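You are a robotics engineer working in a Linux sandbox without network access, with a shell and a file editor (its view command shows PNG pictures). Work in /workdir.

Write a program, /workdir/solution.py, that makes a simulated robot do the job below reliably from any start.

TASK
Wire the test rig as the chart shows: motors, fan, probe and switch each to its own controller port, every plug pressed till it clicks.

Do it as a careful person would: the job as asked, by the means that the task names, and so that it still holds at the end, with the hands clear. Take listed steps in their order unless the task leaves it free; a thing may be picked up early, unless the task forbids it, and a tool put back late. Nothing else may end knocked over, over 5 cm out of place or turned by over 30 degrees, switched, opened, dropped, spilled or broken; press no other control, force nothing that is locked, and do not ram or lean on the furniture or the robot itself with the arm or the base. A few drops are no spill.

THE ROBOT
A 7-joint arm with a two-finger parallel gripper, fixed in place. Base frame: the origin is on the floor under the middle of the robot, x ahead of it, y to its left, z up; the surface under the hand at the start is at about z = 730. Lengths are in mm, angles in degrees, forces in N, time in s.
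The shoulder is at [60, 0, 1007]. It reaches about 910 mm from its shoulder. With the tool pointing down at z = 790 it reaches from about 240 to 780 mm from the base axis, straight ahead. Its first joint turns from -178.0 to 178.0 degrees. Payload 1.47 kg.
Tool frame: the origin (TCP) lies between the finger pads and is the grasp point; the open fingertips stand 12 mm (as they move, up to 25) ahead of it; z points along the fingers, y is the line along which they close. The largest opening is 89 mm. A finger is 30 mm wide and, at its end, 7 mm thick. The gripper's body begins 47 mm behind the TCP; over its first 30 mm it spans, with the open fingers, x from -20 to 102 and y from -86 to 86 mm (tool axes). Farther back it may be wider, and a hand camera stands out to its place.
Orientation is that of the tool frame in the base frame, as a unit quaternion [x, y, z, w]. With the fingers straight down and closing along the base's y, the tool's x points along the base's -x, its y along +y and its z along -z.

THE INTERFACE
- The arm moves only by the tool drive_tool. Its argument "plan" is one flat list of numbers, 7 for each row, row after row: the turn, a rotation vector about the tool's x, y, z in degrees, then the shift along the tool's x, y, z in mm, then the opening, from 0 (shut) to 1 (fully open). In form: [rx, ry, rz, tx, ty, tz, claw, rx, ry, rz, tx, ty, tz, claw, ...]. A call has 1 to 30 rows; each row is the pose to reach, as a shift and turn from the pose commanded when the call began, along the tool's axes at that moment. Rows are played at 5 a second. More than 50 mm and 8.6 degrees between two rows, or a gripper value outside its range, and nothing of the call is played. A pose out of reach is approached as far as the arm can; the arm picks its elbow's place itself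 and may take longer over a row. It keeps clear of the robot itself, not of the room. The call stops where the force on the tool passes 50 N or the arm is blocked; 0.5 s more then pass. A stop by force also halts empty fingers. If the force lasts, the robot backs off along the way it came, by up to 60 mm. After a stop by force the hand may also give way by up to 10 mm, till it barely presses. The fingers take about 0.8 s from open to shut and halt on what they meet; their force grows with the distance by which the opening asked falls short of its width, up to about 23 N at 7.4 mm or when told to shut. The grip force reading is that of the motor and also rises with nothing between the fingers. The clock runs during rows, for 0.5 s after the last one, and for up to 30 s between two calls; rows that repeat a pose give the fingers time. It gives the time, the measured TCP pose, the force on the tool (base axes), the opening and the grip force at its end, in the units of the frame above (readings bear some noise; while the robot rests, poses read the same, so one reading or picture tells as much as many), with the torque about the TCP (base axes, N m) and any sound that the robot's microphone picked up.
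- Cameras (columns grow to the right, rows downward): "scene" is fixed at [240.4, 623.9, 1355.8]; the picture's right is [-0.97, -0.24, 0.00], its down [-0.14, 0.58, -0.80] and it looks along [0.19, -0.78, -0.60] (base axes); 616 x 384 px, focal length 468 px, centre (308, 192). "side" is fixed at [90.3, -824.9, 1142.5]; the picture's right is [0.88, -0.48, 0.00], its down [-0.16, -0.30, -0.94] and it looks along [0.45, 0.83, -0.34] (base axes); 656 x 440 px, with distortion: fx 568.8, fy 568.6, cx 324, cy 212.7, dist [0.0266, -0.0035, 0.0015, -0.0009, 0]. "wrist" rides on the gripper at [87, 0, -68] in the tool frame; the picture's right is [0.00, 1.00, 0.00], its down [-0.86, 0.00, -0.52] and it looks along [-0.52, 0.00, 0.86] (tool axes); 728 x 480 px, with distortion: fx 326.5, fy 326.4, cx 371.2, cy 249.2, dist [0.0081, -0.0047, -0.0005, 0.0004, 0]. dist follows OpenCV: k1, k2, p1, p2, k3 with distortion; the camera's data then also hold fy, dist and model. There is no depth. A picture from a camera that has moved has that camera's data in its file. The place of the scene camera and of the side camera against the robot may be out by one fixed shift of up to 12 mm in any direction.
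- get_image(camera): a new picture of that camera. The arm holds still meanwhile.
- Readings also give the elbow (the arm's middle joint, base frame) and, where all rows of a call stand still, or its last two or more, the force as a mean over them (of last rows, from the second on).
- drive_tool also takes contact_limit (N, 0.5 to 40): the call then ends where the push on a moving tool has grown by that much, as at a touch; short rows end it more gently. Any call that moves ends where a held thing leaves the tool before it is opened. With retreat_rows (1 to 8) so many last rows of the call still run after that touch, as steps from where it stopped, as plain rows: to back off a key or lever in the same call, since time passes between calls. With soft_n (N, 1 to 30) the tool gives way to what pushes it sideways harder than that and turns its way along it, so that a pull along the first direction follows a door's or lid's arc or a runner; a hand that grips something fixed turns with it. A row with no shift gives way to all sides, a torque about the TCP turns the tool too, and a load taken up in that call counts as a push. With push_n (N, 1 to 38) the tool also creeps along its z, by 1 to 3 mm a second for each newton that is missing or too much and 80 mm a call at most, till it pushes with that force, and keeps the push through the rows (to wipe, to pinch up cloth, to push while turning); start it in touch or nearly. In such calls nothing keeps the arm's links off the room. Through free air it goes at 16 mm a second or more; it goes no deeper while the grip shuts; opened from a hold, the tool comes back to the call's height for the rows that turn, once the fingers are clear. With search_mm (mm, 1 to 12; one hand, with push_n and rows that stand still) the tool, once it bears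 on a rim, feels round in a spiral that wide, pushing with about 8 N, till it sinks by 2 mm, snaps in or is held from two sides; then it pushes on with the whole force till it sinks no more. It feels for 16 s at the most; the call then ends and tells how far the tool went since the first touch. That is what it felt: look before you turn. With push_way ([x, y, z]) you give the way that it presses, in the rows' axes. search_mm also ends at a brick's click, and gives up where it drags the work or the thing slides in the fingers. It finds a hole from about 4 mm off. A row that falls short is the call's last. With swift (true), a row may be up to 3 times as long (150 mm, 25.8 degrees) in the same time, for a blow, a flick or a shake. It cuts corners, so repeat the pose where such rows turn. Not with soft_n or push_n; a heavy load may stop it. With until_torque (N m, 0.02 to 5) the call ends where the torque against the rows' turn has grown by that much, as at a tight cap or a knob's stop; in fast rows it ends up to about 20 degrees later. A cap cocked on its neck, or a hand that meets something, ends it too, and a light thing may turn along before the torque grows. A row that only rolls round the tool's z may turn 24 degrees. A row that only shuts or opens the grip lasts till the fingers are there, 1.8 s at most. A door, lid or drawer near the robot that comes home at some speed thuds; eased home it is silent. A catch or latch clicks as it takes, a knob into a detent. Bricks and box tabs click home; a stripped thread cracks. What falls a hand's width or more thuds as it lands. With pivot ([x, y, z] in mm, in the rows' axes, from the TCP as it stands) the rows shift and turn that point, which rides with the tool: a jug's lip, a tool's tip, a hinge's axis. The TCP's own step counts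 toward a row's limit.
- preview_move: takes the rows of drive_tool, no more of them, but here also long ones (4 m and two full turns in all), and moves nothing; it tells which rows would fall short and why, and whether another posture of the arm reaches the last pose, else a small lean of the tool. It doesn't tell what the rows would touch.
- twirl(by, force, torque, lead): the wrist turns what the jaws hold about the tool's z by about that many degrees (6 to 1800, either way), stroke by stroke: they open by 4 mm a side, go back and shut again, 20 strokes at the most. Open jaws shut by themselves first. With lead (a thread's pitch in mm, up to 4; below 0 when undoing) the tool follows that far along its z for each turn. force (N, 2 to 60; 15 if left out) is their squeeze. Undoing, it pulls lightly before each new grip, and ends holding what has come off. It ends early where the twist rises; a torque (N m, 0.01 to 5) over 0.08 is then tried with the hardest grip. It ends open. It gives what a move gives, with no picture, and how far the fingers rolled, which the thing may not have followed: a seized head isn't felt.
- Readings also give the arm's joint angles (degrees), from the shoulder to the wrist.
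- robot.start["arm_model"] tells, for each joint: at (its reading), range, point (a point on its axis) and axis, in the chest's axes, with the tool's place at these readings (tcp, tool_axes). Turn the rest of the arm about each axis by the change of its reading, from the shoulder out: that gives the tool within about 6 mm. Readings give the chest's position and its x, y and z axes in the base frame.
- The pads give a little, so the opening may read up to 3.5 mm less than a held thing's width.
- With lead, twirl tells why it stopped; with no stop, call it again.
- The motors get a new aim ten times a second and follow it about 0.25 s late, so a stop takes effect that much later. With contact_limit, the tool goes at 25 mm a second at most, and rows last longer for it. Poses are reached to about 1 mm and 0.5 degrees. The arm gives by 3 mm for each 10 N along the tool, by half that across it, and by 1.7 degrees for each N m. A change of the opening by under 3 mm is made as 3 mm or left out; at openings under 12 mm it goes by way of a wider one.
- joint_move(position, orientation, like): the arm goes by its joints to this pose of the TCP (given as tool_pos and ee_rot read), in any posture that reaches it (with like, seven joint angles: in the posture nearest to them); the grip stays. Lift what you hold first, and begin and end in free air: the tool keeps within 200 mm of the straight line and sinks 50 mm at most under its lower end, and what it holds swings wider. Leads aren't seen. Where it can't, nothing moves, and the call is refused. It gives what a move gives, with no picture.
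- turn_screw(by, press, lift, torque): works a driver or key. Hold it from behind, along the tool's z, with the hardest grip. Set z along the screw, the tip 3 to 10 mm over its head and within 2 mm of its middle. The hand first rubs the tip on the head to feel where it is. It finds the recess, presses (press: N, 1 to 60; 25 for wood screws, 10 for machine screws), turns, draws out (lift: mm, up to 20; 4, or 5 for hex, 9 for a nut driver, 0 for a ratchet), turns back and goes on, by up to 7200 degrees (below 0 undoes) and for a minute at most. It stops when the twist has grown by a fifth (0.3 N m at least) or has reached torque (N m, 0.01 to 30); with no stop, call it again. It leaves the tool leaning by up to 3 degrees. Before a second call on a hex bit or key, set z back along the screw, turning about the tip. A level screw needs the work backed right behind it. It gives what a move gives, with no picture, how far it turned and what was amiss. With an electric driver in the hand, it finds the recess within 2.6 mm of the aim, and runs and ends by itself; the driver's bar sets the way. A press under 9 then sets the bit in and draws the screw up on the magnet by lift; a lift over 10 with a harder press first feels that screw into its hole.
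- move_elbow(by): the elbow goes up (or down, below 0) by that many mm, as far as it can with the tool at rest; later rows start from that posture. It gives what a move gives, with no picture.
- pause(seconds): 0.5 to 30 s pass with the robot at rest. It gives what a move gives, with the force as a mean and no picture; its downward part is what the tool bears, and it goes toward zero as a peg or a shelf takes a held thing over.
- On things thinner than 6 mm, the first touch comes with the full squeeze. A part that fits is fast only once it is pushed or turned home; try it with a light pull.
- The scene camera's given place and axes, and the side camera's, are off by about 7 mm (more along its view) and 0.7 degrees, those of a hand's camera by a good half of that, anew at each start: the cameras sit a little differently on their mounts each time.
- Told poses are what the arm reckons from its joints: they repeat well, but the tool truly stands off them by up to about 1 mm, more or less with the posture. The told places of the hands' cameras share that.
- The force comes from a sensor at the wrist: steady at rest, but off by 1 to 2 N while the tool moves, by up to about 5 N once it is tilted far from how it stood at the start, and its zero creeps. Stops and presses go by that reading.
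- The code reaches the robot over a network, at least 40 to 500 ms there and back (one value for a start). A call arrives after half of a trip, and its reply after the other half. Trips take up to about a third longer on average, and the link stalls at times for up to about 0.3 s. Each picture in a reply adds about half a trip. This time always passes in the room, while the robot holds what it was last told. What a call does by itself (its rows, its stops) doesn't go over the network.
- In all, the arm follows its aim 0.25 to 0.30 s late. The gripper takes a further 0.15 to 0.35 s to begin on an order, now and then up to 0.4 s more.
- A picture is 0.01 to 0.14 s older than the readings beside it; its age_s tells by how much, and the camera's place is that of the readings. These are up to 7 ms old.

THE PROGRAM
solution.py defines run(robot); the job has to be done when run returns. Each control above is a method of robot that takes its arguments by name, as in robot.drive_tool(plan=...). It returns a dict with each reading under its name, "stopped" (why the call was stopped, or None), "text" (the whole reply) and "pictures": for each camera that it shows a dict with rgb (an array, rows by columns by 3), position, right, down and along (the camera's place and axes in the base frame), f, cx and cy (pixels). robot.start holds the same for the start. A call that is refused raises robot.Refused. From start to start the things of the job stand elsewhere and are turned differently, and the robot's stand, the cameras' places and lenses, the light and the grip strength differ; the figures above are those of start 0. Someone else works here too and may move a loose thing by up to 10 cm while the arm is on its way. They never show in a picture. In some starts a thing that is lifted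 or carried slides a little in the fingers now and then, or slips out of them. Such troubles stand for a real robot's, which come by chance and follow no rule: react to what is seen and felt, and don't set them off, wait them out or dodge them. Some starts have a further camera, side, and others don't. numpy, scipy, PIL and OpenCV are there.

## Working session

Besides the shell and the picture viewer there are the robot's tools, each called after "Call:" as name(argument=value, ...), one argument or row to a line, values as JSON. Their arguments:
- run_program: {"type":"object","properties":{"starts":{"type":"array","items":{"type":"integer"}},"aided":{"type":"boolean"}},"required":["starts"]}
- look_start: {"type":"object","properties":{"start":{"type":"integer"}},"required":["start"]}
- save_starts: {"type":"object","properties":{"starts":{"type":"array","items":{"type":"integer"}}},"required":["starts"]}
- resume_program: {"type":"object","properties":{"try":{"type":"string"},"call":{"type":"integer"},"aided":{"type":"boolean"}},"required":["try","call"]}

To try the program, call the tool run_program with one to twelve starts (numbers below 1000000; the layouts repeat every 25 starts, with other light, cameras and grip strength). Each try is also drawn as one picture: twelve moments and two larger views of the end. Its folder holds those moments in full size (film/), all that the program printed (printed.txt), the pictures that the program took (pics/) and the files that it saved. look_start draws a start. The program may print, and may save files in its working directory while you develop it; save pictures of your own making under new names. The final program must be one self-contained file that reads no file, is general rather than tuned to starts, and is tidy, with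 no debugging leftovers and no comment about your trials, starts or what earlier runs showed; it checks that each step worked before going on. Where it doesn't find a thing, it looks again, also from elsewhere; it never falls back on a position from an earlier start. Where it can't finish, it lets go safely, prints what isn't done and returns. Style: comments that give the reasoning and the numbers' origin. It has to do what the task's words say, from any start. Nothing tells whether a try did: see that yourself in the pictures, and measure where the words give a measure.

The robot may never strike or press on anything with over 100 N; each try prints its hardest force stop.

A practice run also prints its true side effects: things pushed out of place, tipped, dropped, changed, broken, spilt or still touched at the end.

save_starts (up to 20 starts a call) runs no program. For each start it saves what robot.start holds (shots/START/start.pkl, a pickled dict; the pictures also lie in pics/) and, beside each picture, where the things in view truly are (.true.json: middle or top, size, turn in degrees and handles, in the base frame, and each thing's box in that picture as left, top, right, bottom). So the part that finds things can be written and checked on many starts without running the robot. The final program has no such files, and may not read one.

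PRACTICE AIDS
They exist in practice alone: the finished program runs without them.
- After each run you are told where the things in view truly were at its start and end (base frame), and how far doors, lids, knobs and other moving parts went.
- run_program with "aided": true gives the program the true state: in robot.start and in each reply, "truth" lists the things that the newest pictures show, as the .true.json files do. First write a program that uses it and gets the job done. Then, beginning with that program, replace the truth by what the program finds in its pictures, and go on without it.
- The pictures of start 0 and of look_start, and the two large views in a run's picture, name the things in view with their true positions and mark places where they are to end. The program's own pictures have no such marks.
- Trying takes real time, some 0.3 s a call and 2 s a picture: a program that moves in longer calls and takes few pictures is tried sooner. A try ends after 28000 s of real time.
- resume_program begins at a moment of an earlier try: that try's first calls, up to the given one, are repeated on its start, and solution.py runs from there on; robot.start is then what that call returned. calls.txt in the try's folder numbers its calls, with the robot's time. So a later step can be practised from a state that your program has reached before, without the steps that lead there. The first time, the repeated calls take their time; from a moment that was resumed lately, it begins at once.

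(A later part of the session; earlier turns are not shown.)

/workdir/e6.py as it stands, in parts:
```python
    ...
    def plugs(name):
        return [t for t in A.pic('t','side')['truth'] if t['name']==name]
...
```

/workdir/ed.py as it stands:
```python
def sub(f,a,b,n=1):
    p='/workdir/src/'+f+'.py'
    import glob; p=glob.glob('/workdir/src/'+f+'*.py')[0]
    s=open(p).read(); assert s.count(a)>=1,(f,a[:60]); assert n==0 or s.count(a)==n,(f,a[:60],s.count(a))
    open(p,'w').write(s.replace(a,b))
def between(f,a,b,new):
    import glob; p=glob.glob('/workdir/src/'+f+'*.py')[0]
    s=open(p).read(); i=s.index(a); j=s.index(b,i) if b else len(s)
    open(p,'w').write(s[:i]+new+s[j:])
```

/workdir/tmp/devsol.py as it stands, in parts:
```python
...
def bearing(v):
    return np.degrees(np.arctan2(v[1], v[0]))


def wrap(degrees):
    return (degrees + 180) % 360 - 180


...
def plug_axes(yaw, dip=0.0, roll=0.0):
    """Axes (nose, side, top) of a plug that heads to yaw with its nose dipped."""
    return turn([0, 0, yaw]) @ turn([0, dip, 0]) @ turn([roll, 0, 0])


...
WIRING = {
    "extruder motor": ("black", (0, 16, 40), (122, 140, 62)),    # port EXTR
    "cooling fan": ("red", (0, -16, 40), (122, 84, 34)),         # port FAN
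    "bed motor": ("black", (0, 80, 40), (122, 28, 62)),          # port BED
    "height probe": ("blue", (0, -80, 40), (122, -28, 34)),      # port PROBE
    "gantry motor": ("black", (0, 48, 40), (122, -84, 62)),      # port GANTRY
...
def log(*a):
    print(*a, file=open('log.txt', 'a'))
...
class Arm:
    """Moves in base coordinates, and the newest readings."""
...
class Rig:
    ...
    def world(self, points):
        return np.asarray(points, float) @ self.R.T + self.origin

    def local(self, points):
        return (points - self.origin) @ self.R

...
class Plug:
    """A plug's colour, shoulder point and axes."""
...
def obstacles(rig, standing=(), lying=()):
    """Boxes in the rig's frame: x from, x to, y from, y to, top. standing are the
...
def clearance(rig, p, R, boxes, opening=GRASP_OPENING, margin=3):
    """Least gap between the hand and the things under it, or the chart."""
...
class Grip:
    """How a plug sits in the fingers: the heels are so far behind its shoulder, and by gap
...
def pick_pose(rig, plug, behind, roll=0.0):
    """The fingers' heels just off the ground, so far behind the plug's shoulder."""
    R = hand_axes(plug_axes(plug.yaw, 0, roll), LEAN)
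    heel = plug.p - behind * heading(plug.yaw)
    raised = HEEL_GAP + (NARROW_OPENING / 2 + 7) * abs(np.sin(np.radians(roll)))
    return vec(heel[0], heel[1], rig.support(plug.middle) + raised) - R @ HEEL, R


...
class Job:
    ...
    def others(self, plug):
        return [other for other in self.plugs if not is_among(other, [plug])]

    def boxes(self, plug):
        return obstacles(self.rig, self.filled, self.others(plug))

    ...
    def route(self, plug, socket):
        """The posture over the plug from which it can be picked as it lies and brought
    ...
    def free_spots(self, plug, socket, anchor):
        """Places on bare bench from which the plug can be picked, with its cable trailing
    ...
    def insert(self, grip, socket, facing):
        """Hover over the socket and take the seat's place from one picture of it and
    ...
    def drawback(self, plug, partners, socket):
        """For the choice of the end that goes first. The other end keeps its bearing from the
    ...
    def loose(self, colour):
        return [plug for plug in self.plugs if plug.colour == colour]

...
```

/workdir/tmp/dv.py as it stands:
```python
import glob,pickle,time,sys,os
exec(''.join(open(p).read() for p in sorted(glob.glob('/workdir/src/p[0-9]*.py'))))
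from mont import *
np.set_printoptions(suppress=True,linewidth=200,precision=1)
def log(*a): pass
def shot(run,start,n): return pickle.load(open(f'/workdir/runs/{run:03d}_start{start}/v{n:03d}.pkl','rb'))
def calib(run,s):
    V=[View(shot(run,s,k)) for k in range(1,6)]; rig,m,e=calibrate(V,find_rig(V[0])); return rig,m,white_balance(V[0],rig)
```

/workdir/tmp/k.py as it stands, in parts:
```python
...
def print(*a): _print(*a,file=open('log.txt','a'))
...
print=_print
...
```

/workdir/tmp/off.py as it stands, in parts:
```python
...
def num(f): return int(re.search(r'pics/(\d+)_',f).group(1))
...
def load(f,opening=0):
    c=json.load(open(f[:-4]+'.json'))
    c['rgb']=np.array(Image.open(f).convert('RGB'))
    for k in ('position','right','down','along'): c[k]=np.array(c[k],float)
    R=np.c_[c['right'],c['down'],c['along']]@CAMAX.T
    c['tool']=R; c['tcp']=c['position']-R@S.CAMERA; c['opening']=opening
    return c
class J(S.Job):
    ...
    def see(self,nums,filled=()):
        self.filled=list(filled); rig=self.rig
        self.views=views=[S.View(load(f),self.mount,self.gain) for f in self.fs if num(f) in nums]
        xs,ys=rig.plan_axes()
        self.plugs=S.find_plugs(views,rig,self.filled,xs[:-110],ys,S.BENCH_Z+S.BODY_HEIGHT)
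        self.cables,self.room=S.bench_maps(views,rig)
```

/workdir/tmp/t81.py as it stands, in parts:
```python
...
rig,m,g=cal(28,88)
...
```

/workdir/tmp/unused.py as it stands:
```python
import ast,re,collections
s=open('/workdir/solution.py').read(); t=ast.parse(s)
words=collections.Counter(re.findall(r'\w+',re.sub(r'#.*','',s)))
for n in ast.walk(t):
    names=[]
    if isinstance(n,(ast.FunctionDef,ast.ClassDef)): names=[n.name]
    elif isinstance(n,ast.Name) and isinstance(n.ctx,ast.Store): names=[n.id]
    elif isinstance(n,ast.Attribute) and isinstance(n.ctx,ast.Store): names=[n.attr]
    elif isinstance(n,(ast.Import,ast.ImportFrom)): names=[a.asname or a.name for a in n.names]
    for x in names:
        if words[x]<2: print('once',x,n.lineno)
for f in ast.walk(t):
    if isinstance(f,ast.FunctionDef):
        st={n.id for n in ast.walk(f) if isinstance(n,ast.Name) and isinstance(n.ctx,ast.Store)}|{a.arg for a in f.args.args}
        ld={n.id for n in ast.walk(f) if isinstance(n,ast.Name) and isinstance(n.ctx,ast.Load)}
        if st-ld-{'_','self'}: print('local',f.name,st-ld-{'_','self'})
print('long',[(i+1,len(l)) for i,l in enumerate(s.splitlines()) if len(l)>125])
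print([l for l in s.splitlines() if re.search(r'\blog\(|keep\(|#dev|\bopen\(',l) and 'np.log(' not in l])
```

View /workdir/runs/039_start20/film.png

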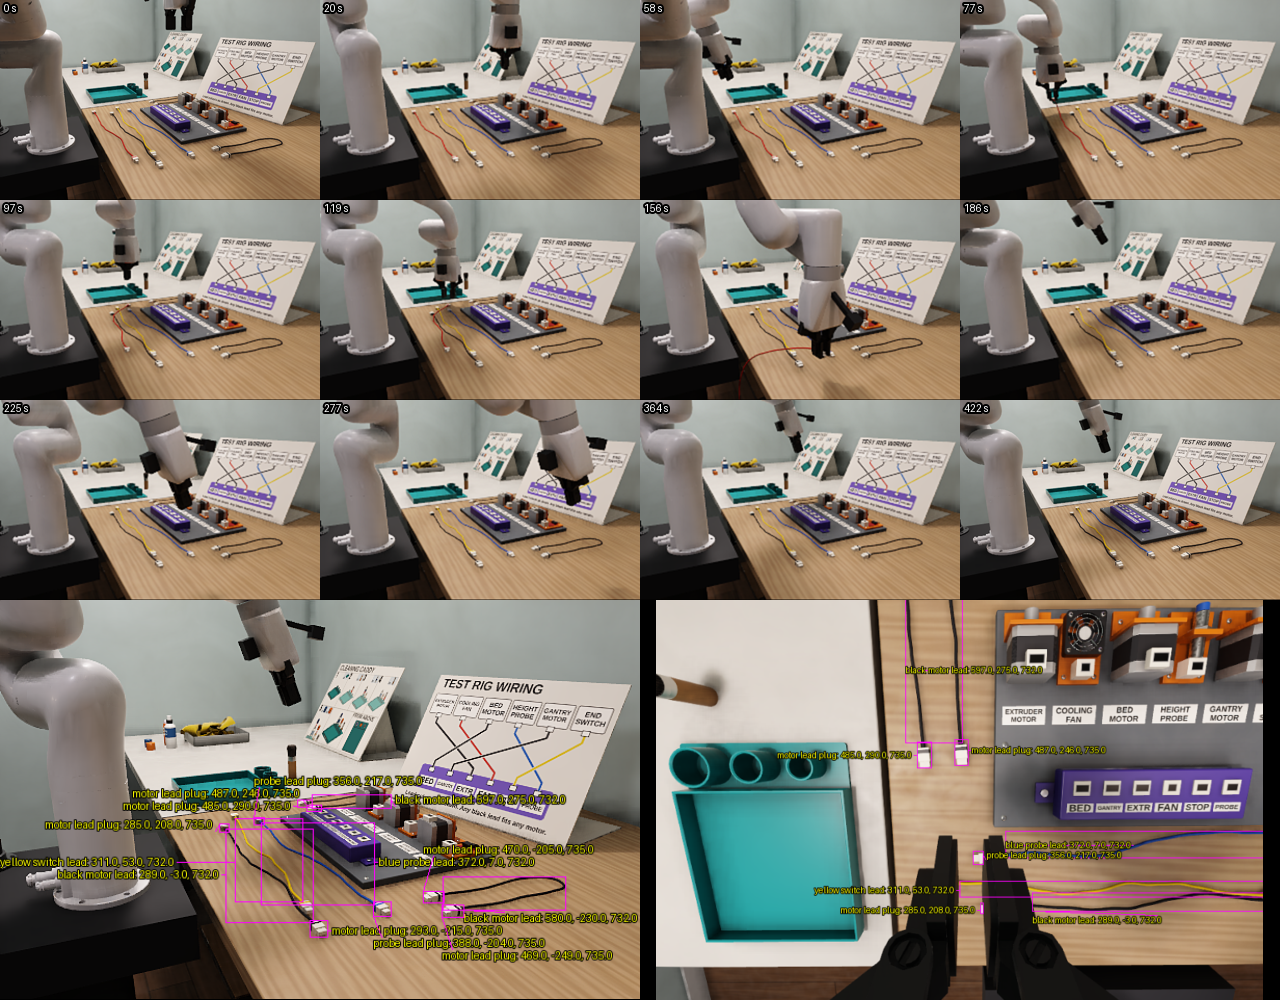

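```bash
cd /workdir; sed -n 1,26p src/p7_job.py >/dev/null; cat src/p5_room.py; for r in 038_start20 ; do python ev.py 038 20 | cut -c1-1500; done; ls runs | grep -E "start(20|45|70|95|120)$"
```

```text
# ---------------------------------------------------------------- room for the hand

def block(xs, ys, zs, spacing=12):
    """Points through a box, at most so far apart."""
    spans = [np.linspace(a, b, int(np.ceil((b - a) / spacing)) + 1) for a, b in (xs, ys, zs)]
    return np.stack(np.meshgrid(*spans), -1).reshape(-1, 3)


# The hand without its fingers, measured in the room cameras' pictures.
HAND = np.vstack([
    block((-20, 20), (-65, 65), (-93, -47)),        # linkage and body
    block((-59, -36), (-18, 18), (-135, -93)),      # box under the hand
    block((78, 113), (-14, 14), (-90, -64)),        # camera
    block((-42, 42), (-42, 42), (-260, -136))])     # wrist
TIPS = 25.0     # the nearly shut fingers end so far ahead of the TCP
FINGER = block((-15, 15), (0, 7), (-47, TIPS))
GRASP_OPENING = 30.0        # leaves 8 mm beside a plug
NARROW_OPENING = 24.0       # leaves 3 mm beside its diagonal


def obstacles(rig, standing=(), lying=()):
    """Boxes in the rig's frame: x from, x to, y from, y to, top. standing are the
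    sockets that hold a plug, lying are loose plugs."""
    boxes = [(-50, 180, -172, 172, PLATE_TOP), (-33, 19, -100, 100, CONTROLLER_TOP), (104, 180, -162, 162, 32),
             (-20, 6, -118, 118, 19),                                    # the controller's ears
             (-400, 400, 345, 900, 45), (-400, 400, -900, -470, 45)]     # other people's things
    boxes += [(104, 165, sy - 21, sy + 21, 54) for _, _, (_, sy, sz) in WIRING.values() if sz > 54]     # motors
    boxes += [(sx - 5, sx + 5, sy - 7, sy + 7, sz + 22) for sx, sy, sz in standing]
    heads = (rig.local(plug.point(-5, 0, 0)) for plug in lying)
    return boxes + [(x - 8, x + 8, y - 8, y + 8, z + 5) for x, y, z in heads]


def height_over(rig, points, boxes, margin=3):
    """How high the points are over what is under them or within the margin beside them."""
    x, y, z = np.moveaxis(rig.local(points), -1, 0)
    floor = np.zeros(x.shape)
    for x0, x1, y0, y1, top in boxes:
        floor = np.maximum(floor, top * ((x > x0 - margin) & (x < x1 + margin) & (y > y0 - margin) & (y < y1 + margin)))
    return z - floor


def clearance(rig, p, R, boxes, opening=GRASP_OPENING, margin=3):
    """Least gap between the hand and the things under it, or the chart."""
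    finger = FINGER + vec(0, opening / 2, 0)
    points = p + np.vstack([HAND, finger, finger * vec(1, -1, 1)]) @ R.T
    x, y, z = rig.local(points).T
    # The chart leans back from a foot 200 mm behind the ports; askew, its ends come nearer.
    chart = 200 - 0.2 * np.minimum(abs(y), 280) + 0.35 * z - x
    return min(height_over(rig, points, boxes, margin).min(), np.where((abs(y) < 290) & (z < 330), chart, np.inf).min())


def headroom(rig, p, R):
    """Margin for quick moves: 50 mm from anything solid. The leads arch up to 220 mm
    over the rig, but they yield, so that counts less."""
    x, y, z = rig.local(p + np.vstack([HAND[::3], FINGER]) @ R.T).T
    return min((z - 220 * ((x > -50) & (abs(y) < 200))).min() / 3, clearance(rig, p, R, obstacles(rig)) - 50)


def view_pose(target, distance, yaw, lean):
    """Tool pose that shows the target in the middle of the part of the picture which
    the fingers leave free. With lean 19 the camera is right above it."""
    R = hand_axes(plug_axes(yaw), lean)
    return target - R @ (CAMERA + distance * vec(-np.sin(np.radians(19)), 0, np.cos(np.radians(19)))), R


# A plug lies flat but goes in nose down, so one grip has to serve both. The hand
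# leans 62 degrees when it picks, which lets the box under it clear the rig's plate,
# and then stands 28 degrees from upright, which keeps the camera off the rig.
LEAN = 62.0
HEEL = vec(-15, 0, TIPS)    # the finger's corner that is lowest at the pick
HEEL_GAP = 0.6              # between that corner and the bench as the fingers shut
GRIP_AXES = hand_axes(np.eye(3), LEAN).T        # a held plug's nose, side and top in the tool's frame


def is_port(socket):
    return socket[0] == 0


def heel_range(socket):
    """How far behind a plug's shoulder the heels may be: least, best, most. The fingers'
    other corner is 14 mm further ahead and must stay off the controller, whose rims stand
    2 mm high; the devices' sockets stand free. The body ends 16 mm behind the shoulder."""
    return (12.6, 13.5, 14.6) if is_port(socket) else (9.3, 11.5, 14.0)


class Grip:
    """How a plug sits in the fingers: the heels are so far behind its shoulder, and by gap
    over the face that it lay on."""

    def __init__(self, behind, on_side, gap=HEEL_GAP):
        self.behind, self.on_side, self.gap = behind, on_side, gap
        self.width, self.height = (BODY_HEIGHT, BODY_WIDTH) if on_side else (BODY_WIDTH, BODY_HEIGHT)
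        self.shoulder = HEEL + GRIP_AXES @ vec(behind, 0, self.height / 2 - gap)

    def measured(self, view, reach):
        """The grip that the view shows, within reach mm of this one; None if no plug shows."""
        p, R = view.picture["tcp"], view.picture["tool"]
        nose, side, top = (R @ GRIP_AXES).T
        shift = band_place(view, p + R @ self.shoulder + top * self.height / 2, nose, side, reach)
        return None if shift is None else Grip(self.behind + shift, self.on_side, self.gap)

    def facings(self):
        """Where the camera may be from the socket, in degrees from the rig's x: the mouths
        are long in y, and toward the chart there is no room."""
        return (90, -90) if self.on_side else (180,)

    def seat_pose(self, rig, socket, facing):
        R = plug_axes(rig.yaw + facing, 90) @ GRIP_AXES.T
        return rig.world(socket) - R @ self.shoulder, R


def pick_pose(rig, plug, behind, roll=0.0):
    """The fingers' heels just off the ground, so far behind the plug's shoulder."""
    R = hand_axes(plug_axes(plug.yaw, 0, roll), LEAN)
    heel = plug.p - behind * heading(plug.yaw)
    raised = HEEL_GAP + (NARROW_OPENING / 2 + 7) * abs(np.sin(np.radians(roll)))
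    return vec(heel[0], heel[1], rig.support(plug.middle) + raised) - R @ HEEL, R


def lift_of(rig, plug):
    """How far its cable holds the part that the fingers take off the ground."""
    return plug.point(-12, 0, 0)[2] - rig.support(plug.middle) - (BODY_WIDTH if plug.on_side else BODY_HEIGHT) / 2


def from_above(tips, yaw, dip=0.0):
    """Tool pose with the fingertips at tips and the camera toward yaw. The wrist, 290 mm
    behind them, keeps 305 mm from the base's axis, so near the robot the hand leans outward."""
    lean = np.degrees(np.arcsin(np.clip((305 - np.hypot(*tips[:2])) / 290, 0, 0.35)))
    R = turn(lean * heading(bearing(tips) + 90)) @ hand_axes(plug_axes(yaw, dip), 0)
    return tips - TIPS * R[:, 2], R


class Pinch:
    """A grip from above, so far along a plug from its middle: on its body where there
    is room beside that, else on its ends, its nose or the cable behind it. Once
    the fingers have shut, the plug heads to yaw."""

    def __init__(self, p, R, opening, along, yaw):
        self.p, self.R, self.opening, self.along, self.yaw = p, R, opening, along, yaw

    def flipped(self):
        return Pinch(self.p, self.R @ turn([0, 0, 180]), self.opening, self.along, self.yaw)


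def pinches(rig, plug, boxes, scatter):
    """The pinches that fit around a plug, best first. scatter stirs up their order."""
    stations = np.arange(-50, 15.0, 2)
    on_cable, on_body = np.maximum(0, -14 - stations), abs(stations) <= BODY_LENGTH / 2
    across = (BODY_WIDTH * abs(plug.axes[2, 2]) + BODY_HEIGHT * abs(plug.axes[2, 1])) / 2
    # Behind its thick end the cable may bend away or sag, down to the ground.
    half = np.select([on_body, stations > 0], [max(across, 5), 6], 2.5 + 0.22 * on_cable)
    line = plug.middle + np.outer(stations, plug.axes[:, 0])
    line[:, 2] = np.maximum(line[:, 2] - 0.3 * on_cable, rig.support(line) + 1.75)
    along, aside = np.mgrid[-36:19:3, -6:7:2].reshape(2, -1)
    by_body = abs(along) <= 15
    noise, options = np.random.default_rng(int(100 * scatter)), []
    tilts = {0, np.clip(plug.dip, -20, 40) * (abs(plug.dip) > 8)}
    for tilt, skew, opening in product(tilts, (0, -20, 20), (30, 24, 18, 13)):
        R = from_above(plug.middle, plug.yaw + skew, tilt)[1]
        if np.hypot(*(plug.middle - 290 * R[:, 2])[:2]) < 280:
            continue
        tips = plug.middle + np.outer(along, plug.axes[:, 0]) + np.outer(aside, R[:, 1])
        # On the body the tips stay 4 mm off the ground, so that other cables pass under them.
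        tips[:, 2] = np.where(by_body, np.maximum(tips[:, 2] - 6, rig.support(plug.middle) + 3.8), tips[:, 2] - 14)
        swept = tips[:, None] + block((-15, 15), (-opening / 2 - 7, opening / 2 + 7), (0, 0), 6) @ R.T
        tight, roomy = (np.minimum(height_over(rig, swept, boxes, margin).min(1), 0) for margin in (1.5, 4))
        tips[:, 2] -= tight
        x, y, z = np.moveaxis((line - tips[:, None]) @ R, -1, 0)
        gap = np.where(abs(x) < 17, opening / 2 - abs(y) - half, np.inf).min(1)
        # How deep the best held 6 mm of the lead lie between the pads.
        bite = np.sort(np.where(abs(x) < 14, 3 * on_body - z, -np.inf), 1)[:, -3]
        merit = (np.minimum(bite, 4) + np.minimum(gap, 5) + 3 * by_body + 2 * (roomy > tight - 1)
                 - 0.06 * abs(along) - 0.05 * abs(skew) - 0.08 * abs(tilt - plug.dip) - 0.1 * abs(aside))
        merit += scatter * noise.normal(size=len(merit))
        options += [(merit[k], Pinch(tips[k] - TIPS * R[:, 2], R, opening, along[k], plug.yaw + skew))
                    for k in np.flatnonzero((bite > 1.2) & (gap > 1))]
    # Along a wall no finger fits beside the plug. It is taken end to end from its free side,
    # a little askew: the rear finger overlaps the body by 3 mm and so passes beside the cable.
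    for side, skew in product((1, -1), (14, 5) if abs(plug.dip) < 25 else ()):
        corner = plug.point(-BODY_LENGTH, 0, 0) + (across - 3) * heading(plug.yaw + side * 90)
        ahead, out = plug.yaw - side * skew, plug.yaw + side * (90 - skew)
        tips = corner + (BODY_LENGTH + NOSE_LENGTH) / 2 * heading(ahead) + 15 * heading(out)
        tips[2] = max(min(corner[2], plug.point(NOSE_LENGTH, 0, 0)[2]) - 6, rig.support(plug.middle) + 2)
        options.append((7 + skew / 20 + scatter * noise.normal(), Pinch(*from_above(tips, out), 38, 3, plug.yaw)))
    return [pinch for _, pinch in sorted(options, key=lambda option: -option[0])]


def carry_poses(pick, seat, top):
    """From over the pick to over the seat at the height top: nose down, then about. The
    plug draws near before it rises far, since its lead may be fast at the other end."""
    start, yaw = pick[0] + 45 * UP, bearing(pick[1][:, 2])
    about = wrap(bearing(seat[1][:, 0]) - yaw)
    turns = max(2, int(np.ceil(abs(about) / 50)))
    steps = [(0, 0, 0, 0), (0.08, 0.2, 30, 0), (0.17, 0.35, 60, 0), (0.28, 0.5, 90, 0)]
    steps += [(0.28 + 0.72 * k / turns, min(1, 0.5 + k / turns), 90, about * k / turns) for k in range(1, turns + 1)]
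    return [(vec(*(start + (seat[0] - start) * along)[:2], start[2] + (top - start[2]) * up),
             hand_axes(plug_axes(yaw + turned, dip), LEAN)) for along, up, dip, turned in steps]
56 p14 LAY red y-87 [-200 -202 4] -> -79 [-151 -317 5] | 106 p19 LAY red y-81 d9 [-151 -318 5] -> -101 [-148 -317 5] | 149 p24 PICK red y-97 r1 [-147 -318 4] port | OK | 257 p36 LAY red y169 d1 r1 [-232 116 4] along 3 op 30 -> 131 [-204 219 5] | 311 p41 LAY red y139 d8 r1 [-218 221 4] -> 126 [-185 243 5] | 364 p46 LAY red y128 d-4 r1 [-191 244 4] -> -132 [-204 -244 5] | 440 p51 LAY red y-128 d-1 r-1 [-204 -246 3] -> -115 [-126 -292 5]
021_start20
028_start95
034_start120
038_start20
039_start20
```

```bash
cd /workdir; cat > tmp/longlay.py <<'E'
import re,glob,numpy as np
rows=[]
for d in sorted(glob.glob('/workdir/runs/0[23]*_start*')):
    try: L=open(d+'/log.txt').read().split('\n')
    except: continue
    for i,l in enumerate(L):
        if l.startswith('LAY'):
            br=re.findall(r'\[([^\]]*)\]',l)
            if len(br)<3: continue
            a=np.array(br[1].split(),float); b=np.array(br[-1].split(),float)
            # until next LAY/PICK
            seg=[]
            for m in L[i+1:]:
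                if m.startswith(('LAY','PICK','SEEN','WIRE')): break
                seg.append(m)
            pulled=any('pulled' in m for m in seg); pin=any('pinched' in m for m in seg)
            tro=[m for m in seg if m.startswith('TROUBLE')]
            unw=i>0 and any(m.startswith('UNWEAVE') for m in L[max(0,i-14):i])
            way=np.linalg.norm((a-b)[:2])
            if not pulled and pin:
                rows.append((d.split('/')[-1],l.split()[1][1:],a[:2].round(),re.search(r' y(-?\d+)',l).group(1),b[:2].round(),re.search(r'-> (-?\d+)',l).group(1),round(way),unw,tro[:1]))
for r in rows:
    if r[0][:3]>='027' and not (r[1]=='black' and r[2][0]>-60): print(*r)
E
python tmp/longlay.py
```

```text
027_start75 blue [ -74. -191.] -90 [-148. -242.] -107 89 False []
027_start77 blue [ -95. -147.] -104 [ -75. -165.] -91 27 True []
027_start77 blue [ -76. -170.] -87 [-128. -192.] -101 57 False []
027_start78 black [-141.  149.] 104 [-86. 153.] 60 55 True []
027_start81 black [-178.  179.] 86 [-226.  192.] 101 50 True []
027_start83 yellow [-173. -270.] -105 [ -83. -286.] -76 91 True []
027_start83 red [-85.  68.] 41 [-231.  100.] 113 150 True []
027_start83 blue [ -87. -171.] -90 [-187. -218.] -113 111 False []
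027_start87 blue [ -90. -217.] -92 [ -70. -317.] -88 102 False []
027_start87 black [-201. -160.] -96 [-121. -165.] -66 80 True []
027_start89 black [-124.  115.] 36 [-128.  217.] 101 102 False []
027_start89 yellow [-118.   15.] -177 [-203. -146.] -148 181 False []
027_start89 yellow [-142. -136.] -124 [-166. -218.] -119 85 False []
027_start89 yellow [-124. -186.] -117 [-167. -318.] -113 139 False []
027_start89 yellow [ -88. -257.] -97 [ -70. -317.] -91 63 False []
027_start89 yellow [ -52. -280.] -93 [ -69. -317.] -96 41 False []
027_start89 yellow [ -48. -278.] -91 [ -88. -292.] -102 43 False []
027_start89 yellow [ -86. -287.] -100 [-204. -244.] -136 125 False []
027_start91 blue [-147. -264.] -99 [ -81. -282.] -83 68 True []
027_start91 black [ -74. -142.] -70 [-148. -167.] -108 78 False []
027_start91 red [-227.  135.] 95 [-132.  242.] 75 143 False []
027_start91 red [-131.  242.] 75 [-124.  244.] 135 7 False []
027_start91 black [-132.   99.] 125 [-185.  144.] 129 70 False []
027_start91 black [-99. 192.] 68 [-168.  217.] 105 73 False []
027_start94 blue [-22. 147.] 58 [-161.  175.] 107 141 True []
027_start99 red [-232.  148.] 96 [-132.  242.] 74 137 False []
027_start99 red [-132.  242.] 73 [-124.  244.] 133 7 False []
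028_start76 blue [ -78. -227.] -90 [-128. -267.] -102 64 False []
028_start76 blue [-126. -267.] -103 [-126. -268.] -124 2 False []
028_start76 blue [-123. -270.] -120 [-205. -319.] -130 95 False []
028_start79 yellow [-148. -178.] -94 [-111. -217.] -84 54 False []
028_start84 blue [ -80. -174.] -91 [-187. -218.] -115 115 False []
028_start85 yellow [-109. -199.] -85 [ -91. -267.] -82 70 False []
028_start88 red [-212. -221.] -90 [-171. -292.] -81 82 False []
028_start92 yellow [-123. -189.] -95 [ -90. -242.] -86 62 False []
028_start93 yellow [-126. -179.] -84 [ -92. -242.] -78 72 False []
028_start95 yellow [-148. -193.] -92 [ -92. -242.] -79 75 False []
028_start95 red [-200. -202.] -87 [-152. -317.] -79 125 False []
028_start96 black [-63. 187.] 89 [-166.  193.] 117 103 False []
031_start100 blue [ -75. -191.] -90 [-147. -217.] -109 77 False []
031_start101 blue [ -78. -227.] -90 [-128. -242.] -103 52 False []
031_start101 blue [-126. -242.] -103 [-206. -293.] -118 96 False []
031_start101 yellow [-149. -188.] -89 [-208. -267.] -102 99 False []
031_start102 blue [ -96. -147.] -104 [ -75. -165.] -91 28 True []
031_start102 blue [ -75. -166.] -92 [-148. -217.] -108 88 False []
031_start104 yellow [-148. -176.] -94 [-111. -217.] -84 56 False []
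031_start106 red [-185. -150.] -95 [ -77. -142.] -59 108 True []
031_start106 red [ -77. -142.] -62 [-186. -182.] -92 116 True []
031_start106 yellow [-193.  212.] 141 [-185. -294.] -127 506 False ['TROUBLE the fingers missed the yellow plug']
031_start109 blue [ -80. -175.] -91 [-109. -267.] -96 97 False []
031_start113 red [-211. -221.] -90 [-171. -292.] -82 82 False []
031_start113 red [-171. -293.] -84 [-164. -295.] -144 8 False []
031_start117 yellow [-122. -187.] -95 [ -90. -242.] -87 63 False []
031_start121 black [-179.  167.] 91 [-151.  242.] 85 80 False []
031_start121 black [-63. 185.] 88 [-166.  193.] 116 104 False []
031_start98 red [-178.  250.] 86 [-126.  243.] 117 53 False []
038_start20 red [-200. -203.] -87 [-152. -317.] -79 124 False []
038_start20 red [-151. -318.] -81 [-148. -317.] -101 3 False []
039_start20 red [-222.  219.] 93 [-76. 245.] 42 148 False []
039_start20 red [-74. 245.] 45 [-131. -317.] -80 565 False ['TROUBLE the red plug does not show from near']
```

```bash
cd /workdir; cat tmp/off.py; cat src/dev.py; grep -c "found no way" runs/0[23]*/log.txt | grep -v ":0"; cat build.py
```

```text
import sys,glob,re,json,numpy as np
sys.path.insert(0,'/workdir/tmp')
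import devsol as S
from PIL import Image
S.log=lambda *a: print(*a) if S.VERB else None
S.VERB=True
CAMAX=np.c_[[0,1,0],[-0.857,0,-0.515],[-0.515,0,0.857]]
def num(f): return int(re.search(r'pics/(\d+)_',f).group(1))
def files(run,s): return sorted(glob.glob(f'/workdir/runs/{run}_start{s}/pics/*_wrist.png'),key=num)
def load(f,opening=0):
    c=json.load(open(f[:-4]+'.json'))
    c['rgb']=np.array(Image.open(f).convert('RGB'))
    for k in ('position','right','down','along'): c[k]=np.array(c[k],float)
    R=np.c_[c['right'],c['down'],c['along']]@CAMAX.T
    c['tool']=R; c['tcp']=c['position']-R@S.CAMERA; c['opening']=opening
    return c
class J(S.Job):
    def __init__(self,run,s):
        self.fs=files(run,s)
        if num(self.fs[0])==0: self.fs=self.fs[1:]
        v=[S.View(load(f)) for f in self.fs[:6]]
        rig=S.find_rig(v[0]); self.rig,self.mount,share=S.calibrate(v,rig)
        self.gain=S.white_balance(v[0],self.rig); self.filled=[]
    def see(self,nums,filled=()):
        self.filled=list(filled); rig=self.rig
        self.views=views=[S.View(load(f),self.mount,self.gain) for f in self.fs if num(f) in nums]
        xs,ys=rig.plan_axes()
        self.plugs=S.find_plugs(views,rig,self.filled,xs[:-110],ys,S.BENCH_Z+S.BODY_HEIGHT)
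        self.cables,self.room=S.bench_maps(views,rig)


import pickle, time
np.set_printoptions(suppress=True, linewidth=220, precision=1)
_SHOTS = [0]
def log(*a):
    print(*a, file=open('log.txt', 'a'))
def keep(shot, reply):
    _SHOTS[0] += 1
    shot['n'] = _SHOTS[0]
    pickle.dump({**shot, 'truth': reply.get('truth')}, open('v%03d.pkl' % _SHOTS[0], 'wb'))
    log('PIC', _SHOTS[0])
runs/021_start13/log.txt:14
runs/021_start14/log.txt:19
runs/021_start16/log.txt:13
runs/021_start17/log.txt:20
runs/021_start19/log.txt:9
runs/021_start20/log.txt:20
runs/021_start21/log.txt:11
runs/021_start23/log.txt:10
runs/021_start24/log.txt:10
runs/028_start88/log.txt:4
runs/030_start88/log.txt:4
runs/031_start113/log.txt:4
import sys,re,glob
# usage: build.py final | build.py [extra.py ...]
parts=sorted(glob.glob('/workdir/src/p[0-9]*.py'))
src=[open(p).read() for p in parts]
if sys.argv[1:]==['final']:
    s=''.join(l for l in ''.join(src).splitlines(True) if not l.rstrip().endswith('#dev'))
else:
    s=src[0]+open('/workdir/src/dev.py').read()+''.join(src[1:])+''.join('\n\n'+open(f).read() for f in sys.argv[1:])
open('/workdir/solution.py','w').write(s)
compile(s,'solution.py','exec');print(len(s.splitlines()),'lines')
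```

```bash
cd /workdir; python ev.py 031 113 | tr '|' '\n' | grep -B4 -A4 "found no way\|no way" | head -40
python build.py; cp solution.py tmp/devsol.py
cat > tmp/t20.py <<'E'
import sys; sys.path.insert(0,'/workdir/tmp')
from off import *
import pickle
j=J('039',20); print([num(f) for f in j.fs][:25])
st=pickle.load(open('/workdir/shots/20/start.pkl','rb'))
class R: 
    start=st
    class Refused(Exception): pass
j.arm=S.Arm(R()); j.kinematics=j.arm.kinematics
n=[num(f) for f in j.fs]
j.see(n[6:11]); j.spots=[]
for p in j.plugs: print(p,j.rig.local(p.middle))
E
python tmp/t20.py; ls shots | tr '\n' ' '
```

```text
 OK 
 1514 p152 PICK bla y-156 d-3 r-12 [-212 -141 5] dev 
 OK 
 BED 
 1661 p164 !! found no way to lay black out+++ 
 1795 p188 LAY bla y-173 d-1 [91 264 4] -> -100 [-128 -162 5] 
 1923 p205 LAY bla y64 r-1 [-46 185 4] along 15 op 30 -> 85 [-110 217 5] 
 1982 p210 PICK bla y75 [-105 216 4] port 
 OK 
1991 lines
[4, 6, 9, 11, 14, 16, 19, 21, 24, 26, 28, 31, 33, 35, 39, 43, 63, 65, 68, 72, 76, 96, 98, 100, 105]
   t0 [ 434.8  -40.9 1056.5] F [0. 0. 0.] op 88.9 q [  75  -48  -55  119  -38   93 -151]  
<yellow [ 301.  -158.   733.3] y-93 d1 r-3 s0.95> [-147.9 -193.1    3.3]
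<black [ 470.3 -249.5  733.2] y178 d-1 r2 s1.00> [  21.4 -284.5    3.2]
<black [488.8 246.  735. ] y-176 d1 r-2 s1.00> [ 39.8 211.    5. ]
<black [ 471.4 -205.7  732.9] y177 d-0 r3 s0.97> [  22.6 -240.7    2.9]
<black [485.9 289.6 735.1] y-176 d0 r-1 s1.00> [ 36.9 254.6   5.1]
<black [ 293.1 -214.7  733.1] y-89 d1 r-2 s0.89> [-155.7 -249.7    3.1]
<black [285.8 207.3 735.6] y92 d1 r-0 s1.00> [-163.2  172.2    5.6]
<red [227.4 253.4 736.2] y94 d2 r1 s0.97> [-221.6  218.3    6.2]
<red [ 248.  -167.6  733.3] y-87 d1 r-2 s0.95> [-200.8 -202.6    3.3]
<blue [ 388.5 -204.4  733.4] y-85 d0 r1 s0.93> [ -60.3 -239.4    3.4]
<blue [356.9 216.3 735.6] y95 d2 r2 s1.00> [-92.1 181.3   5.6]
<yellow [321.8 263.  736.3] y88 d2 r-1 s1.00> [-127.2  227.9    6.3]
0 1 10 11 12 13 14 15 16 17 18 19 2 20 21 22 23 24 3 4 5 6 7 8 9 
```

```bash
cd /workdir; cat >> tmp/t20.py <<'E'
from itertools import islice
import time
S.VERB=False
port=S.WIRING['cooling fan'][1]
reds=j.loose('red')
for p in reds: print('drawback',j.rig.local(p.middle),j.drawback(p,reds,port))
p=reds[0]
print('first', [(j.rig.local(s.p).round(),round(s.yaw)) for s in islice(j.free_spots(p,port,None),6)])
j.plugs=j.others(p)
pl=S.Plug('red',np.array([374.8,280.1,735.3]),S.plug_axes(45,4,-3)); 
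pl=S.Plug('red',j.rig.world((-74.2,245.1,5.3))+(pl.p-pl.middle),S.plug_axes(45,4,-3)); j.plugs.append(pl)
print(j.rig.local(pl.middle), j.route(pl,port))
grip=S.Grip(13.5,False); pick=S.pick_pose(j.rig,pl,13.5)
print('clear',S.clearance(j.rig,*pick,j.boxes(pl)),S.clearance(j.rig,*pick,S.obstacles(j.rig)))
j.spots=[j.rig.world((-70,250,5))]
t=time.time()
print('second', [(j.rig.local(s.p).round(),round(s.yaw)) for s in islice(j.free_spots(pl,port,None),15)], time.time()-t)
E
python tmp/t20.py | tail -6; sed -n 1,191p src/p2_arm.py
```

```text
drawback [-221.6  218.3    6.2] 1.0
drawback [-200.8 -202.6    3.3] 1.0
first [(array([-70., 250.,   5.]), 43), (array([-70., 250.,   5.]), 28), (array([-170.,  275.,    5.]), 96), (array([-150.,  275.,    5.]), 77), (array([-230.,  275.,    5.]), 140), (array([-110., -325.,    5.]), -74)]
[-74.2 245.1   5.3] None
clear 0.6000000000000227 0.6000000000000227
second [(array([-130., -325.,    5.]), -80), (array([-110.,  275.,    5.]), 139), (array([ -90., -300.,    5.]), -104), (array([-70., 250.,   5.]), 85), (array([-70., 250.,   5.]), 65), (array([-70., 250.,   5.]), -15), (array([-70., 250.,   5.]), 5), (array([-70., 250.,   5.]), 25), (array([-110., -175.,    5.]), -86), (array([ -90., -125.,    5.]), -78), (array([-70., 275.,   5.]), 90), (array([-90., 275.,   5.]), 114), (array([ -90., -100.,    5.]), -75), (array([-110.,  275.,    5.]), 119), (array([-110.,  275.,    5.]), 99)] 9.509576320648193


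# ---------------------------------------------------------------- the arm

class Trouble(Exception):
    """A step did not work; the job tries again from a fresh look."""


class Awkward(Trouble):
    """A plug cannot be gripped as it lies."""


class Snag(Awkward):
    """Carried from where it lay, a plug's lead catches on something."""


class Kinematics:
    """The arm's joints. Postures are chosen here, because a chain of straight moves
    would wind the wrist up against its limits. q is a posture or a stack of them."""

    def __init__(self, start):
        model = start["arm_model"]
        chest, axes = vec(*start["chest position"]), np.array(start["chest axes"], float)
        points = np.vstack([model["point"], model["tcp"]]) @ axes + chest
        self.zero, self.base, self.links = np.array(model["at"], float), points[0], np.diff(points, axis=0)
        self.axes = np.array([unit(a) for a in model["axis"] @ axes])
        self.crosses = np.cross(np.eye(3), self.axes[:, None])      # as matrices, for Rodrigues' formula
        self.R = Rotation.from_matrix((model["tool_axes"] @ axes).T).as_matrix()
        self.low, self.high = np.array(model["range"], float).T + [[4], [-4]]
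        # Elbow and wrist stay bent one way, and short of where the robot stops to spare itself.
        self.low[[3, 5]], self.high[[1, 3, 5]] = (8, 10), (85, 176, 140)

    def forward(self, q):
        """TCP, tool axes, and a point and the direction of each joint's axis."""
        angle = np.radians(q - self.zero)[..., None, None]
        turns = np.eye(3) + np.sin(angle) * self.crosses + (1 - np.cos(angle)) * (self.crosses @ self.crosses)
        frames = np.stack(list(accumulate(np.moveaxis(turns, -3, 0), np.matmul)), -3)
        links, axes = ((frames @ local[..., None])[..., 0] for local in (self.links, self.axes))
        ends = self.base + links.cumsum(-2)
        return ends[..., 6, :], frames[..., 6, :, :] @ self.R, ends - links, axes

    def off_centre(self, q):
        return (2 * q - self.low - self.high) / (self.high - self.low)

    def inverse(self, p, R, q, rounds):
        """Postures for a pose near each of q, and which were found. Spare freedom shuns the limits."""
        i, j = [1, 2, 0], [2, 0, 1]
        for k in range(rounds):
            tcp, now, points, axes = self.forward(q)
            left, levers = R @ now.swapaxes(1, 2), (tcp[:, None] - points) / 300
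            axis = (left[:, j, i] - left[:, i, j]) / 2
            sine = np.linalg.norm(axis, axis=1) + 1e-9
            angle = np.arctan2(sine, (left.trace(0, 1, 2) - 1) / 2)
            error = np.hstack([(p - tcp) / 300, axis * (angle / sine)[:, None]])[..., None]
            J = np.dstack([axes[..., i] * levers[..., j] - axes[..., j] * levers[..., i], axes]).swapaxes(1, 2)
            pull = -0.3 * self.off_centre(q) ** 5 * (k < rounds - 6)
            for _ in range(2):      # the second time without the joints that run into a limit
                inverse = J.swapaxes(1, 2) @ np.linalg.inv(J @ J.swapaxes(1, 2) + 1e-4 * np.eye(6))
                step = (inverse @ (error - J @ pull[..., None]))[..., 0] + pull
                free = ~np.where(step < 0, q <= self.low, q >= self.high)
                if free.all():
                    break
                J, pull = J * free[:, None], pull * free
            q = np.clip(q + np.degrees(step / np.maximum(1, abs(step).max(1, keepdims=True) / 0.4)), self.low, self.high)
        return q, np.linalg.norm(error, axis=(1, 2)) < 0.003

    def strain(self, q):
        """Small for a posture with room in every joint and the elbow high and in line."""
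        first, second, third = np.moveaxis(q, -1, 0)[:3]
        low = np.maximum(0, BENCH_Z + 300 - self.forward(q)[2][..., 3, 2]) / 50
        # The robot refuses joint moves that end with the elbow far back on the left, or far out to one side.
        back = np.maximum(0, -25 - second) / 15 * (third > 10)
        out = np.interp(abs(first), (85, 95, 120, 150), (0, 1, 1, 4)) * (second > 30)
        return (self.off_centre(q) ** 6).sum(-1) + (third / 150) ** 2 + low + back + out

    def extend(self, chains, poses):
        """The chains of postures, led on through the poses; those that break are dropped."""
        for pose in poses:
            if len(chains):
                q, found = self.inverse(*pose, chains[:, -1], 20)
                chains = np.hstack([chains, q[:, None]])[found]
        # Where a pose needs quite another posture, the change begins at the poses before it.
        for k in range(-2, -len(poses) - 1, -1) if len(chains) else ():
            sudden = abs(chains[:, k + 1] - chains[:, k]).max(1) > 45
            if sudden.any():
                q, found = self.inverse(*poses[k], (chains[:, k - 1] + 2 * chains[:, k + 1]) / 3, 12)
                chains[sudden & found, k] = q[sudden & found]
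        # Between two postures the tool must stay near the straight line.
        tcp, midway = self.forward(chains)[0], self.forward((chains[:, 1:] + chains[:, :-1]) / 2)[0]
        stray = np.linalg.norm(midway - (tcp[:, 1:] + tcp[:, :-1]) / 2, axis=2).max(1, initial=0)
        return chains[(stray < 45) & (abs(np.diff(chains, axis=1)).max((1, 2), initial=0) < 110)]

    def follow(self, poses, q):
        """An unbroken chain of postures that leads on from q through the poses, or None.
        Near a joint's limit it may take a swing of the elbow to get under way."""
        first, found = self.inverse(*poses[0], q + np.outer((0, 1, -1, 2, -2, 3, -3), (12, 0, -12, 0, 0, 0, 0)), 20)
        chains = self.extend(np.stack([np.broadcast_to(q, first.shape), first], 1)[found], poses[1:])
        return next((list(chain[1:]) for chain in chains), None)

    def postures(self, poses, now, key=0):
        """The least strained chain of postures through the poses, solved outward
        from the one numbered key, and its cost; None and infinity if there is none."""
        az = bearing(poses[key][0])
        seeds = [now, vec(az, 0, 0, 120, 0, 60, 0)]
        for s in (1, -1):
            seeds += [vec(az, 20, 0, 120, -s * 90, 70, s * 150),
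                      vec(az + s * 50, 50, -s * 50, 120, -s * 30, 60, s * 140),
                      vec(az - s * 40, 50, s * 50, 100, -s * 50, 120, s * 160)]
        q, found = self.inverse(*poses[key], np.array(seeds), 36)
        chains = self.extend(self.extend(q[found, None], poses[:key][::-1])[:, ::-1], poses[key + 1:])
        costs = self.strain(chains).max(1) + abs(chains[:, 0] - now).max(1) / 600
        return (list(chains[costs.argmin()]), costs.min()) if (costs < 4.5).any() else (None, np.inf)


class Arm:
    """Moves in base coordinates, and the newest readings."""

    def __init__(self, robot):
        self.robot = robot
        self.kinematics = Kinematics(robot.start)
        self.sounds = []
        self.note(robot.start)
        self.claw = min(1.0, self.opening / FULL_OPENING)

    def note(self, reply):
        self.p = vec(*reply["tool_pos"])
        self.R = Rotation.from_quat(reply["ee_rot"]).as_matrix()
        self.q = vec(*reply["joint angles"])
        self.force = vec(*reply["contact_force"])
        self.opening = reply["opening"]
        self.stopped = reply.get("stopped")
        self.touched = "force" in (self.stopped or "")
        self.time = reply["time"]
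        self.sounds += re.findall(r"snap|pop", str(reply.get("heard")))
        log("   t%.0f" % reply["time"], self.p, "F", self.force, "op", self.opening, "q", self.q.round().astype(int), reply.get("heard") or "", (self.stopped or "")[:50])  #dev

    def shift(self, by, turned=(0, 0, 0), step=30.0, hold=0, **options):
        """Straight move in rows of at most step mm and 7 degrees. False if stopped."""
        whole = np.r_[self.R.T @ turned, self.R.T @ by]
        rows = max(1, int(np.ceil(max(np.linalg.norm(by) / step, np.linalg.norm(turned) / 7))))
        rows = min(rows, 30 - hold)
        plan = [[*(whole * min(k + 1, rows) / rows), self.claw] for k in range(rows + hold)]
        self.note(self.robot.drive_tool(plan=np.ravel(plan).tolist(), **options))
        return not self.stopped

    def move(self, p, R=None, **options):
        """Measured from where the tool is, so each move also takes out the last one's error."""
        return self.shift(p - self.p, turn_of((self.R if R is None else R) @ self.R.T), **options)

    def grip(self, opening):
        if opening / FULL_OPENING != self.claw:
            self.claw = opening / FULL_OPENING
            self.shift(np.zeros(3), hold=3)

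    def swing(self, q):
        """By the joints to the posture q. If that is refused, the tool follows
        the same way in straight pieces, which ends near that posture too."""
        p, R = self.kinematics.forward(q)[:2]
        try:
            self.note(self.robot.joint_move(position=p.tolist(), like=q.tolist(),
                                            orientation=Rotation.from_matrix(R).as_quat().tolist()))
        except self.robot.Refused:
            log("refused", q)  #dev
            start, pieces = self.q, int(abs(q - self.q).max() / 35) + 1
            for k in range(1, pieces + 1):
                self.move(*self.kinematics.forward(start + (q - start) * k / pieces)[:2], step=20)
                if self.stopped:
                    break
        if self.stopped:
            raise Trouble(f"a move was stopped ({self.stopped})")

    def pass_through(self, poses, pull=np.inf):
        """By the joints through all of these poses but the last, which is only prepared for.
        Returns the poses passed: it ends early where the force on the tool is over pull."""
        chain = None
        for k, pose in enumerate(poses[:-1]):
            if k and np.linalg.norm(self.force) > pull:
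                return poses[:k]
            chain = chain or self.kinematics.follow(poses[k:], self.q)
            if chain:
                self.swing(chain[0])
                chain = chain[1:] if abs(self.q - chain[0]).max() < 15 else None
            elif not self.move(*pose, step=15):
                raise Trouble(f"a move was stopped ({self.stopped})")
        return poses[:-1]

    def picture(self):
        reply = self.robot.get_image(camera="wrist")
        shot = {**reply["pictures"]["wrist"], "tcp": self.p, "tool": self.R, "opening": self.opening}
        keep(shot, reply)  #dev
        return shot
```

```bash
cd /workdir; cat > tmp/e.py <<'E'
import sys; sys.path.insert(0,'/workdir')
from ed import sub
sub('p7','''            reach, way, line = np.hypot(*(p - behind)[:2]), np.linalg.norm(p - plug.p), bearing(p - behind)
''','''            reach, way, line = np.hypot(*(p - behind)[:2]), np.linalg.norm(p - plug.p), bearing(p - behind)
            # A loose lead is only drawn forward: doubled back, it sweeps its other end off the bench.
            forward = abs(wrap(line - plug.yaw)) < 70
''')
sub('p7','''else (200 < reach < 450)):''','''else (forward and 200 < reach < 450)):''')
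E
python tmp/e.py; python build.py; cp solution.py tmp/devsol.py; python tmp/t20.py | tail -4; diff <(cat src_v9/p[0-9]*.py) <(cat src/p[0-9]*.py)
```

```text
1993 lines
first [(array([-70., 250.,   5.]), 43), (array([-70., 250.,   5.]), 28), (array([-170.,  275.,    5.]), 96), (array([-150.,  275.,    5.]), 77), (array([-230.,  275.,    5.]), 140), (array([-110.,  275.,    5.]), 113)]
[-74.2 245.1   5.3] None
clear 0.6000000000000227 0.6000000000000227
second [(array([-110.,  275.,    5.]), 139), (array([-70., 250.,   5.]), 85), (array([-70., 250.,   5.]), 65), (array([-70., 250.,   5.]), -15), (array([-70., 250.,   5.]), 5), (array([-70., 250.,   5.]), 25), (array([-70., 275.,   5.]), 90), (array([-90., 275.,   5.]), 114), (array([-110.,  275.,    5.]), 119), (array([-110.,  275.,    5.]), 99), (array([-90., 275.,   5.]), 134), (array([-110.,  275.,    5.]), 139), (array([-70., 225.,   5.]), 80), (array([-90., 275.,   5.]), 34), (array([-70., 225.,   5.]), 20)] 4.092835903167725
893c893
<         it; nan where the view does not reach. The plugs count as unbroken."""
---
>         it; nan where the view does not reach."""
903c903,906
<         off[:26] = off[-26:] = 0
---
>         # A plug on a cable is lifted by 3.5 mm and counts as unbroken. One that lies flat is under any
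>         # cable that crosses it, and counts as broken by as much as white differs from a cable's colour.
>         for plug, end in zip(self.plugs, (off, off[::-1])):
>             end[:20], end[20:26] = 150 * (plug.middle[2] < BENCH_Z + BODY_HEIGHT / 2 + 1.75), 0
1259a1263
> RAISED = -11.0      # dip; a plug whose nose stands up more cannot be pressed flat in the fingers
1465a1470,1471
>             # A loose lead is only drawn forward: doubled back, it sweeps its other end off the bench.
>             forward = abs(wrap(line - plug.yaw)) < 70
1472c1478
<             elif way > 30 and ((250 < reach < 345) if anchor else (200 < reach < 450)):
---
>             elif way > 30 and ((250 < reach < 345) if anchor else (forward and 200 < reach < 450)):
1527,1528c1533,1534
<         far = end
<         if anchor and not (self.spots and np.linalg.norm(spot.p - plug.p) < NEAR):
---
>         far, tilt = end, 0
>         if anchor and (plug.dip < RAISED or not (self.spots and np.linalg.norm(spot.p - plug.p) < NEAR)):
1531,1533c1537,1541
<         stations = [((pinch.p + out) / 2, high - TIPS, 0)] if x > -70 else []
<         stations += [(out + (end - out) * k / 3, high - TIPS, (k + 1) / 4) for k in range(4)]
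<         stations += [(far, BENCH_Z + 55, 1), (end, BENCH_Z, 1)]
---
>             # Pulled with its nose down, a plug loses the bend in its cable that holds the nose up.
>             tilt = 25 * np.cos(np.radians(yaw - pinch.yaw)) * (plug.dip < RAISED)
>         stations = [((pinch.p + out) / 2, high - TIPS, 0, 0)] if x > -70 else []
>         stations += [(out + (end - out) * k / 3, high - TIPS, (k + 1) / 4, tilt * k / 3) for k in range(4)]
>         stations += [(far, BENCH_Z + 55, 1, tilt), (end, BENCH_Z, 1, 0)]
1535c1543
<                 + [from_above(vec(*p[:2], z), yaw + about * turned) for p, z, turned in stations])
---
>                 + [from_above(vec(*p[:2], z), yaw + about * turned, dip) for p, z, turned, dip in stations])
1691,1693c1699,1701
<         # A raised nose cannot be pressed down. Swung nose down and put back, the plug
<         # has its cable bent the other way.
<         raised = plug.dip < -11
---
>         # A raised nose would miss the mouth. Swung nose down and put back, the plug
>         # may have its cable bent the other way; the next look chooses between the two ends afresh.
>         raised = plug.dip < RAISED
1706c1714
<             raise (Snag if snagged else Awkward)(f"the {plug.colour} plug did not go in")
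---
>             raise (Snag if snagged else Trouble if raised else Awkward)(f"the {plug.colour} plug did not go in")
1750c1758
<         cost = float(is_hemmed(plug, self.cables, self.rig) or self.route(plug, socket) is None)
---
>         cost = (is_hemmed(plug, self.cables, self.rig) or self.route(plug, socket) is None) + 3.0 * (plug.dip < RAISED)
1791a1800
>                 raised = anchor and plug.dip < RAISED
1793c1802
<                 posture = None if folded or hemmed or beneath or picks > 1 else self.route(plug, socket)
---
>                 posture = None if folded or hemmed or beneath or raised or picks > 1 else self.route(plug, socket)
1969a1979,1980
>     if job.pulled_out():
>         print("Not fast: a plug was heard to come out of its latch, but no socket shows empty.")
```

```bash
cd /workdir; (cd tmp; timeout 500 python sim.py 2>&1 | tail -8); python build.py final; python tmp/unused.py; grep -n "dev\b\|log(" solution.py | head; cp solution.py final_v10.py; rm -rf src_v10; cp -r src src_v10
```

```text
Trouble: no plug could be brought home in the socket at (0, 80, 40).
WIRE gantry motor 968
TROUBLE no plug could be brought home in the socket at (0, 48, 40)
Trouble: no plug could be brought home in the socket at (0, 48, 40).
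WIRE bed motor 1181
TROUBLE no plug could be brought home in the socket at (0, 80, 40)
Trouble: no plug could be brought home in the socket at (0, 80, 40).
8 62.95062756538391
1939 lines
long []
[]
293:        self.light = np.log(self.rgb.min(2) + 20)
624:    r, g, b = np.moveaxis(np.log(rgb), -1, 0)
640:        tint, dark = tints(rgb).max(2), np.clip((-np.log(rgb.max(2)) - 0.4) / 0.5, 0, 1).max(1)
655:    cells = np.flatnonzero(seen & light & (top > np.median(top[seen])) & (top > np.log(brightest + 20) - 0.3))
823:        ridge = cv2.morphologyEx(np.log(plan.max(2) + 20), cv2.MORPH_BLACKHAT, np.ones((9, 9)))
824:        light = cv2.GaussianBlur(np.log(plan.min(2) + 20), (0, 0), 1)
```

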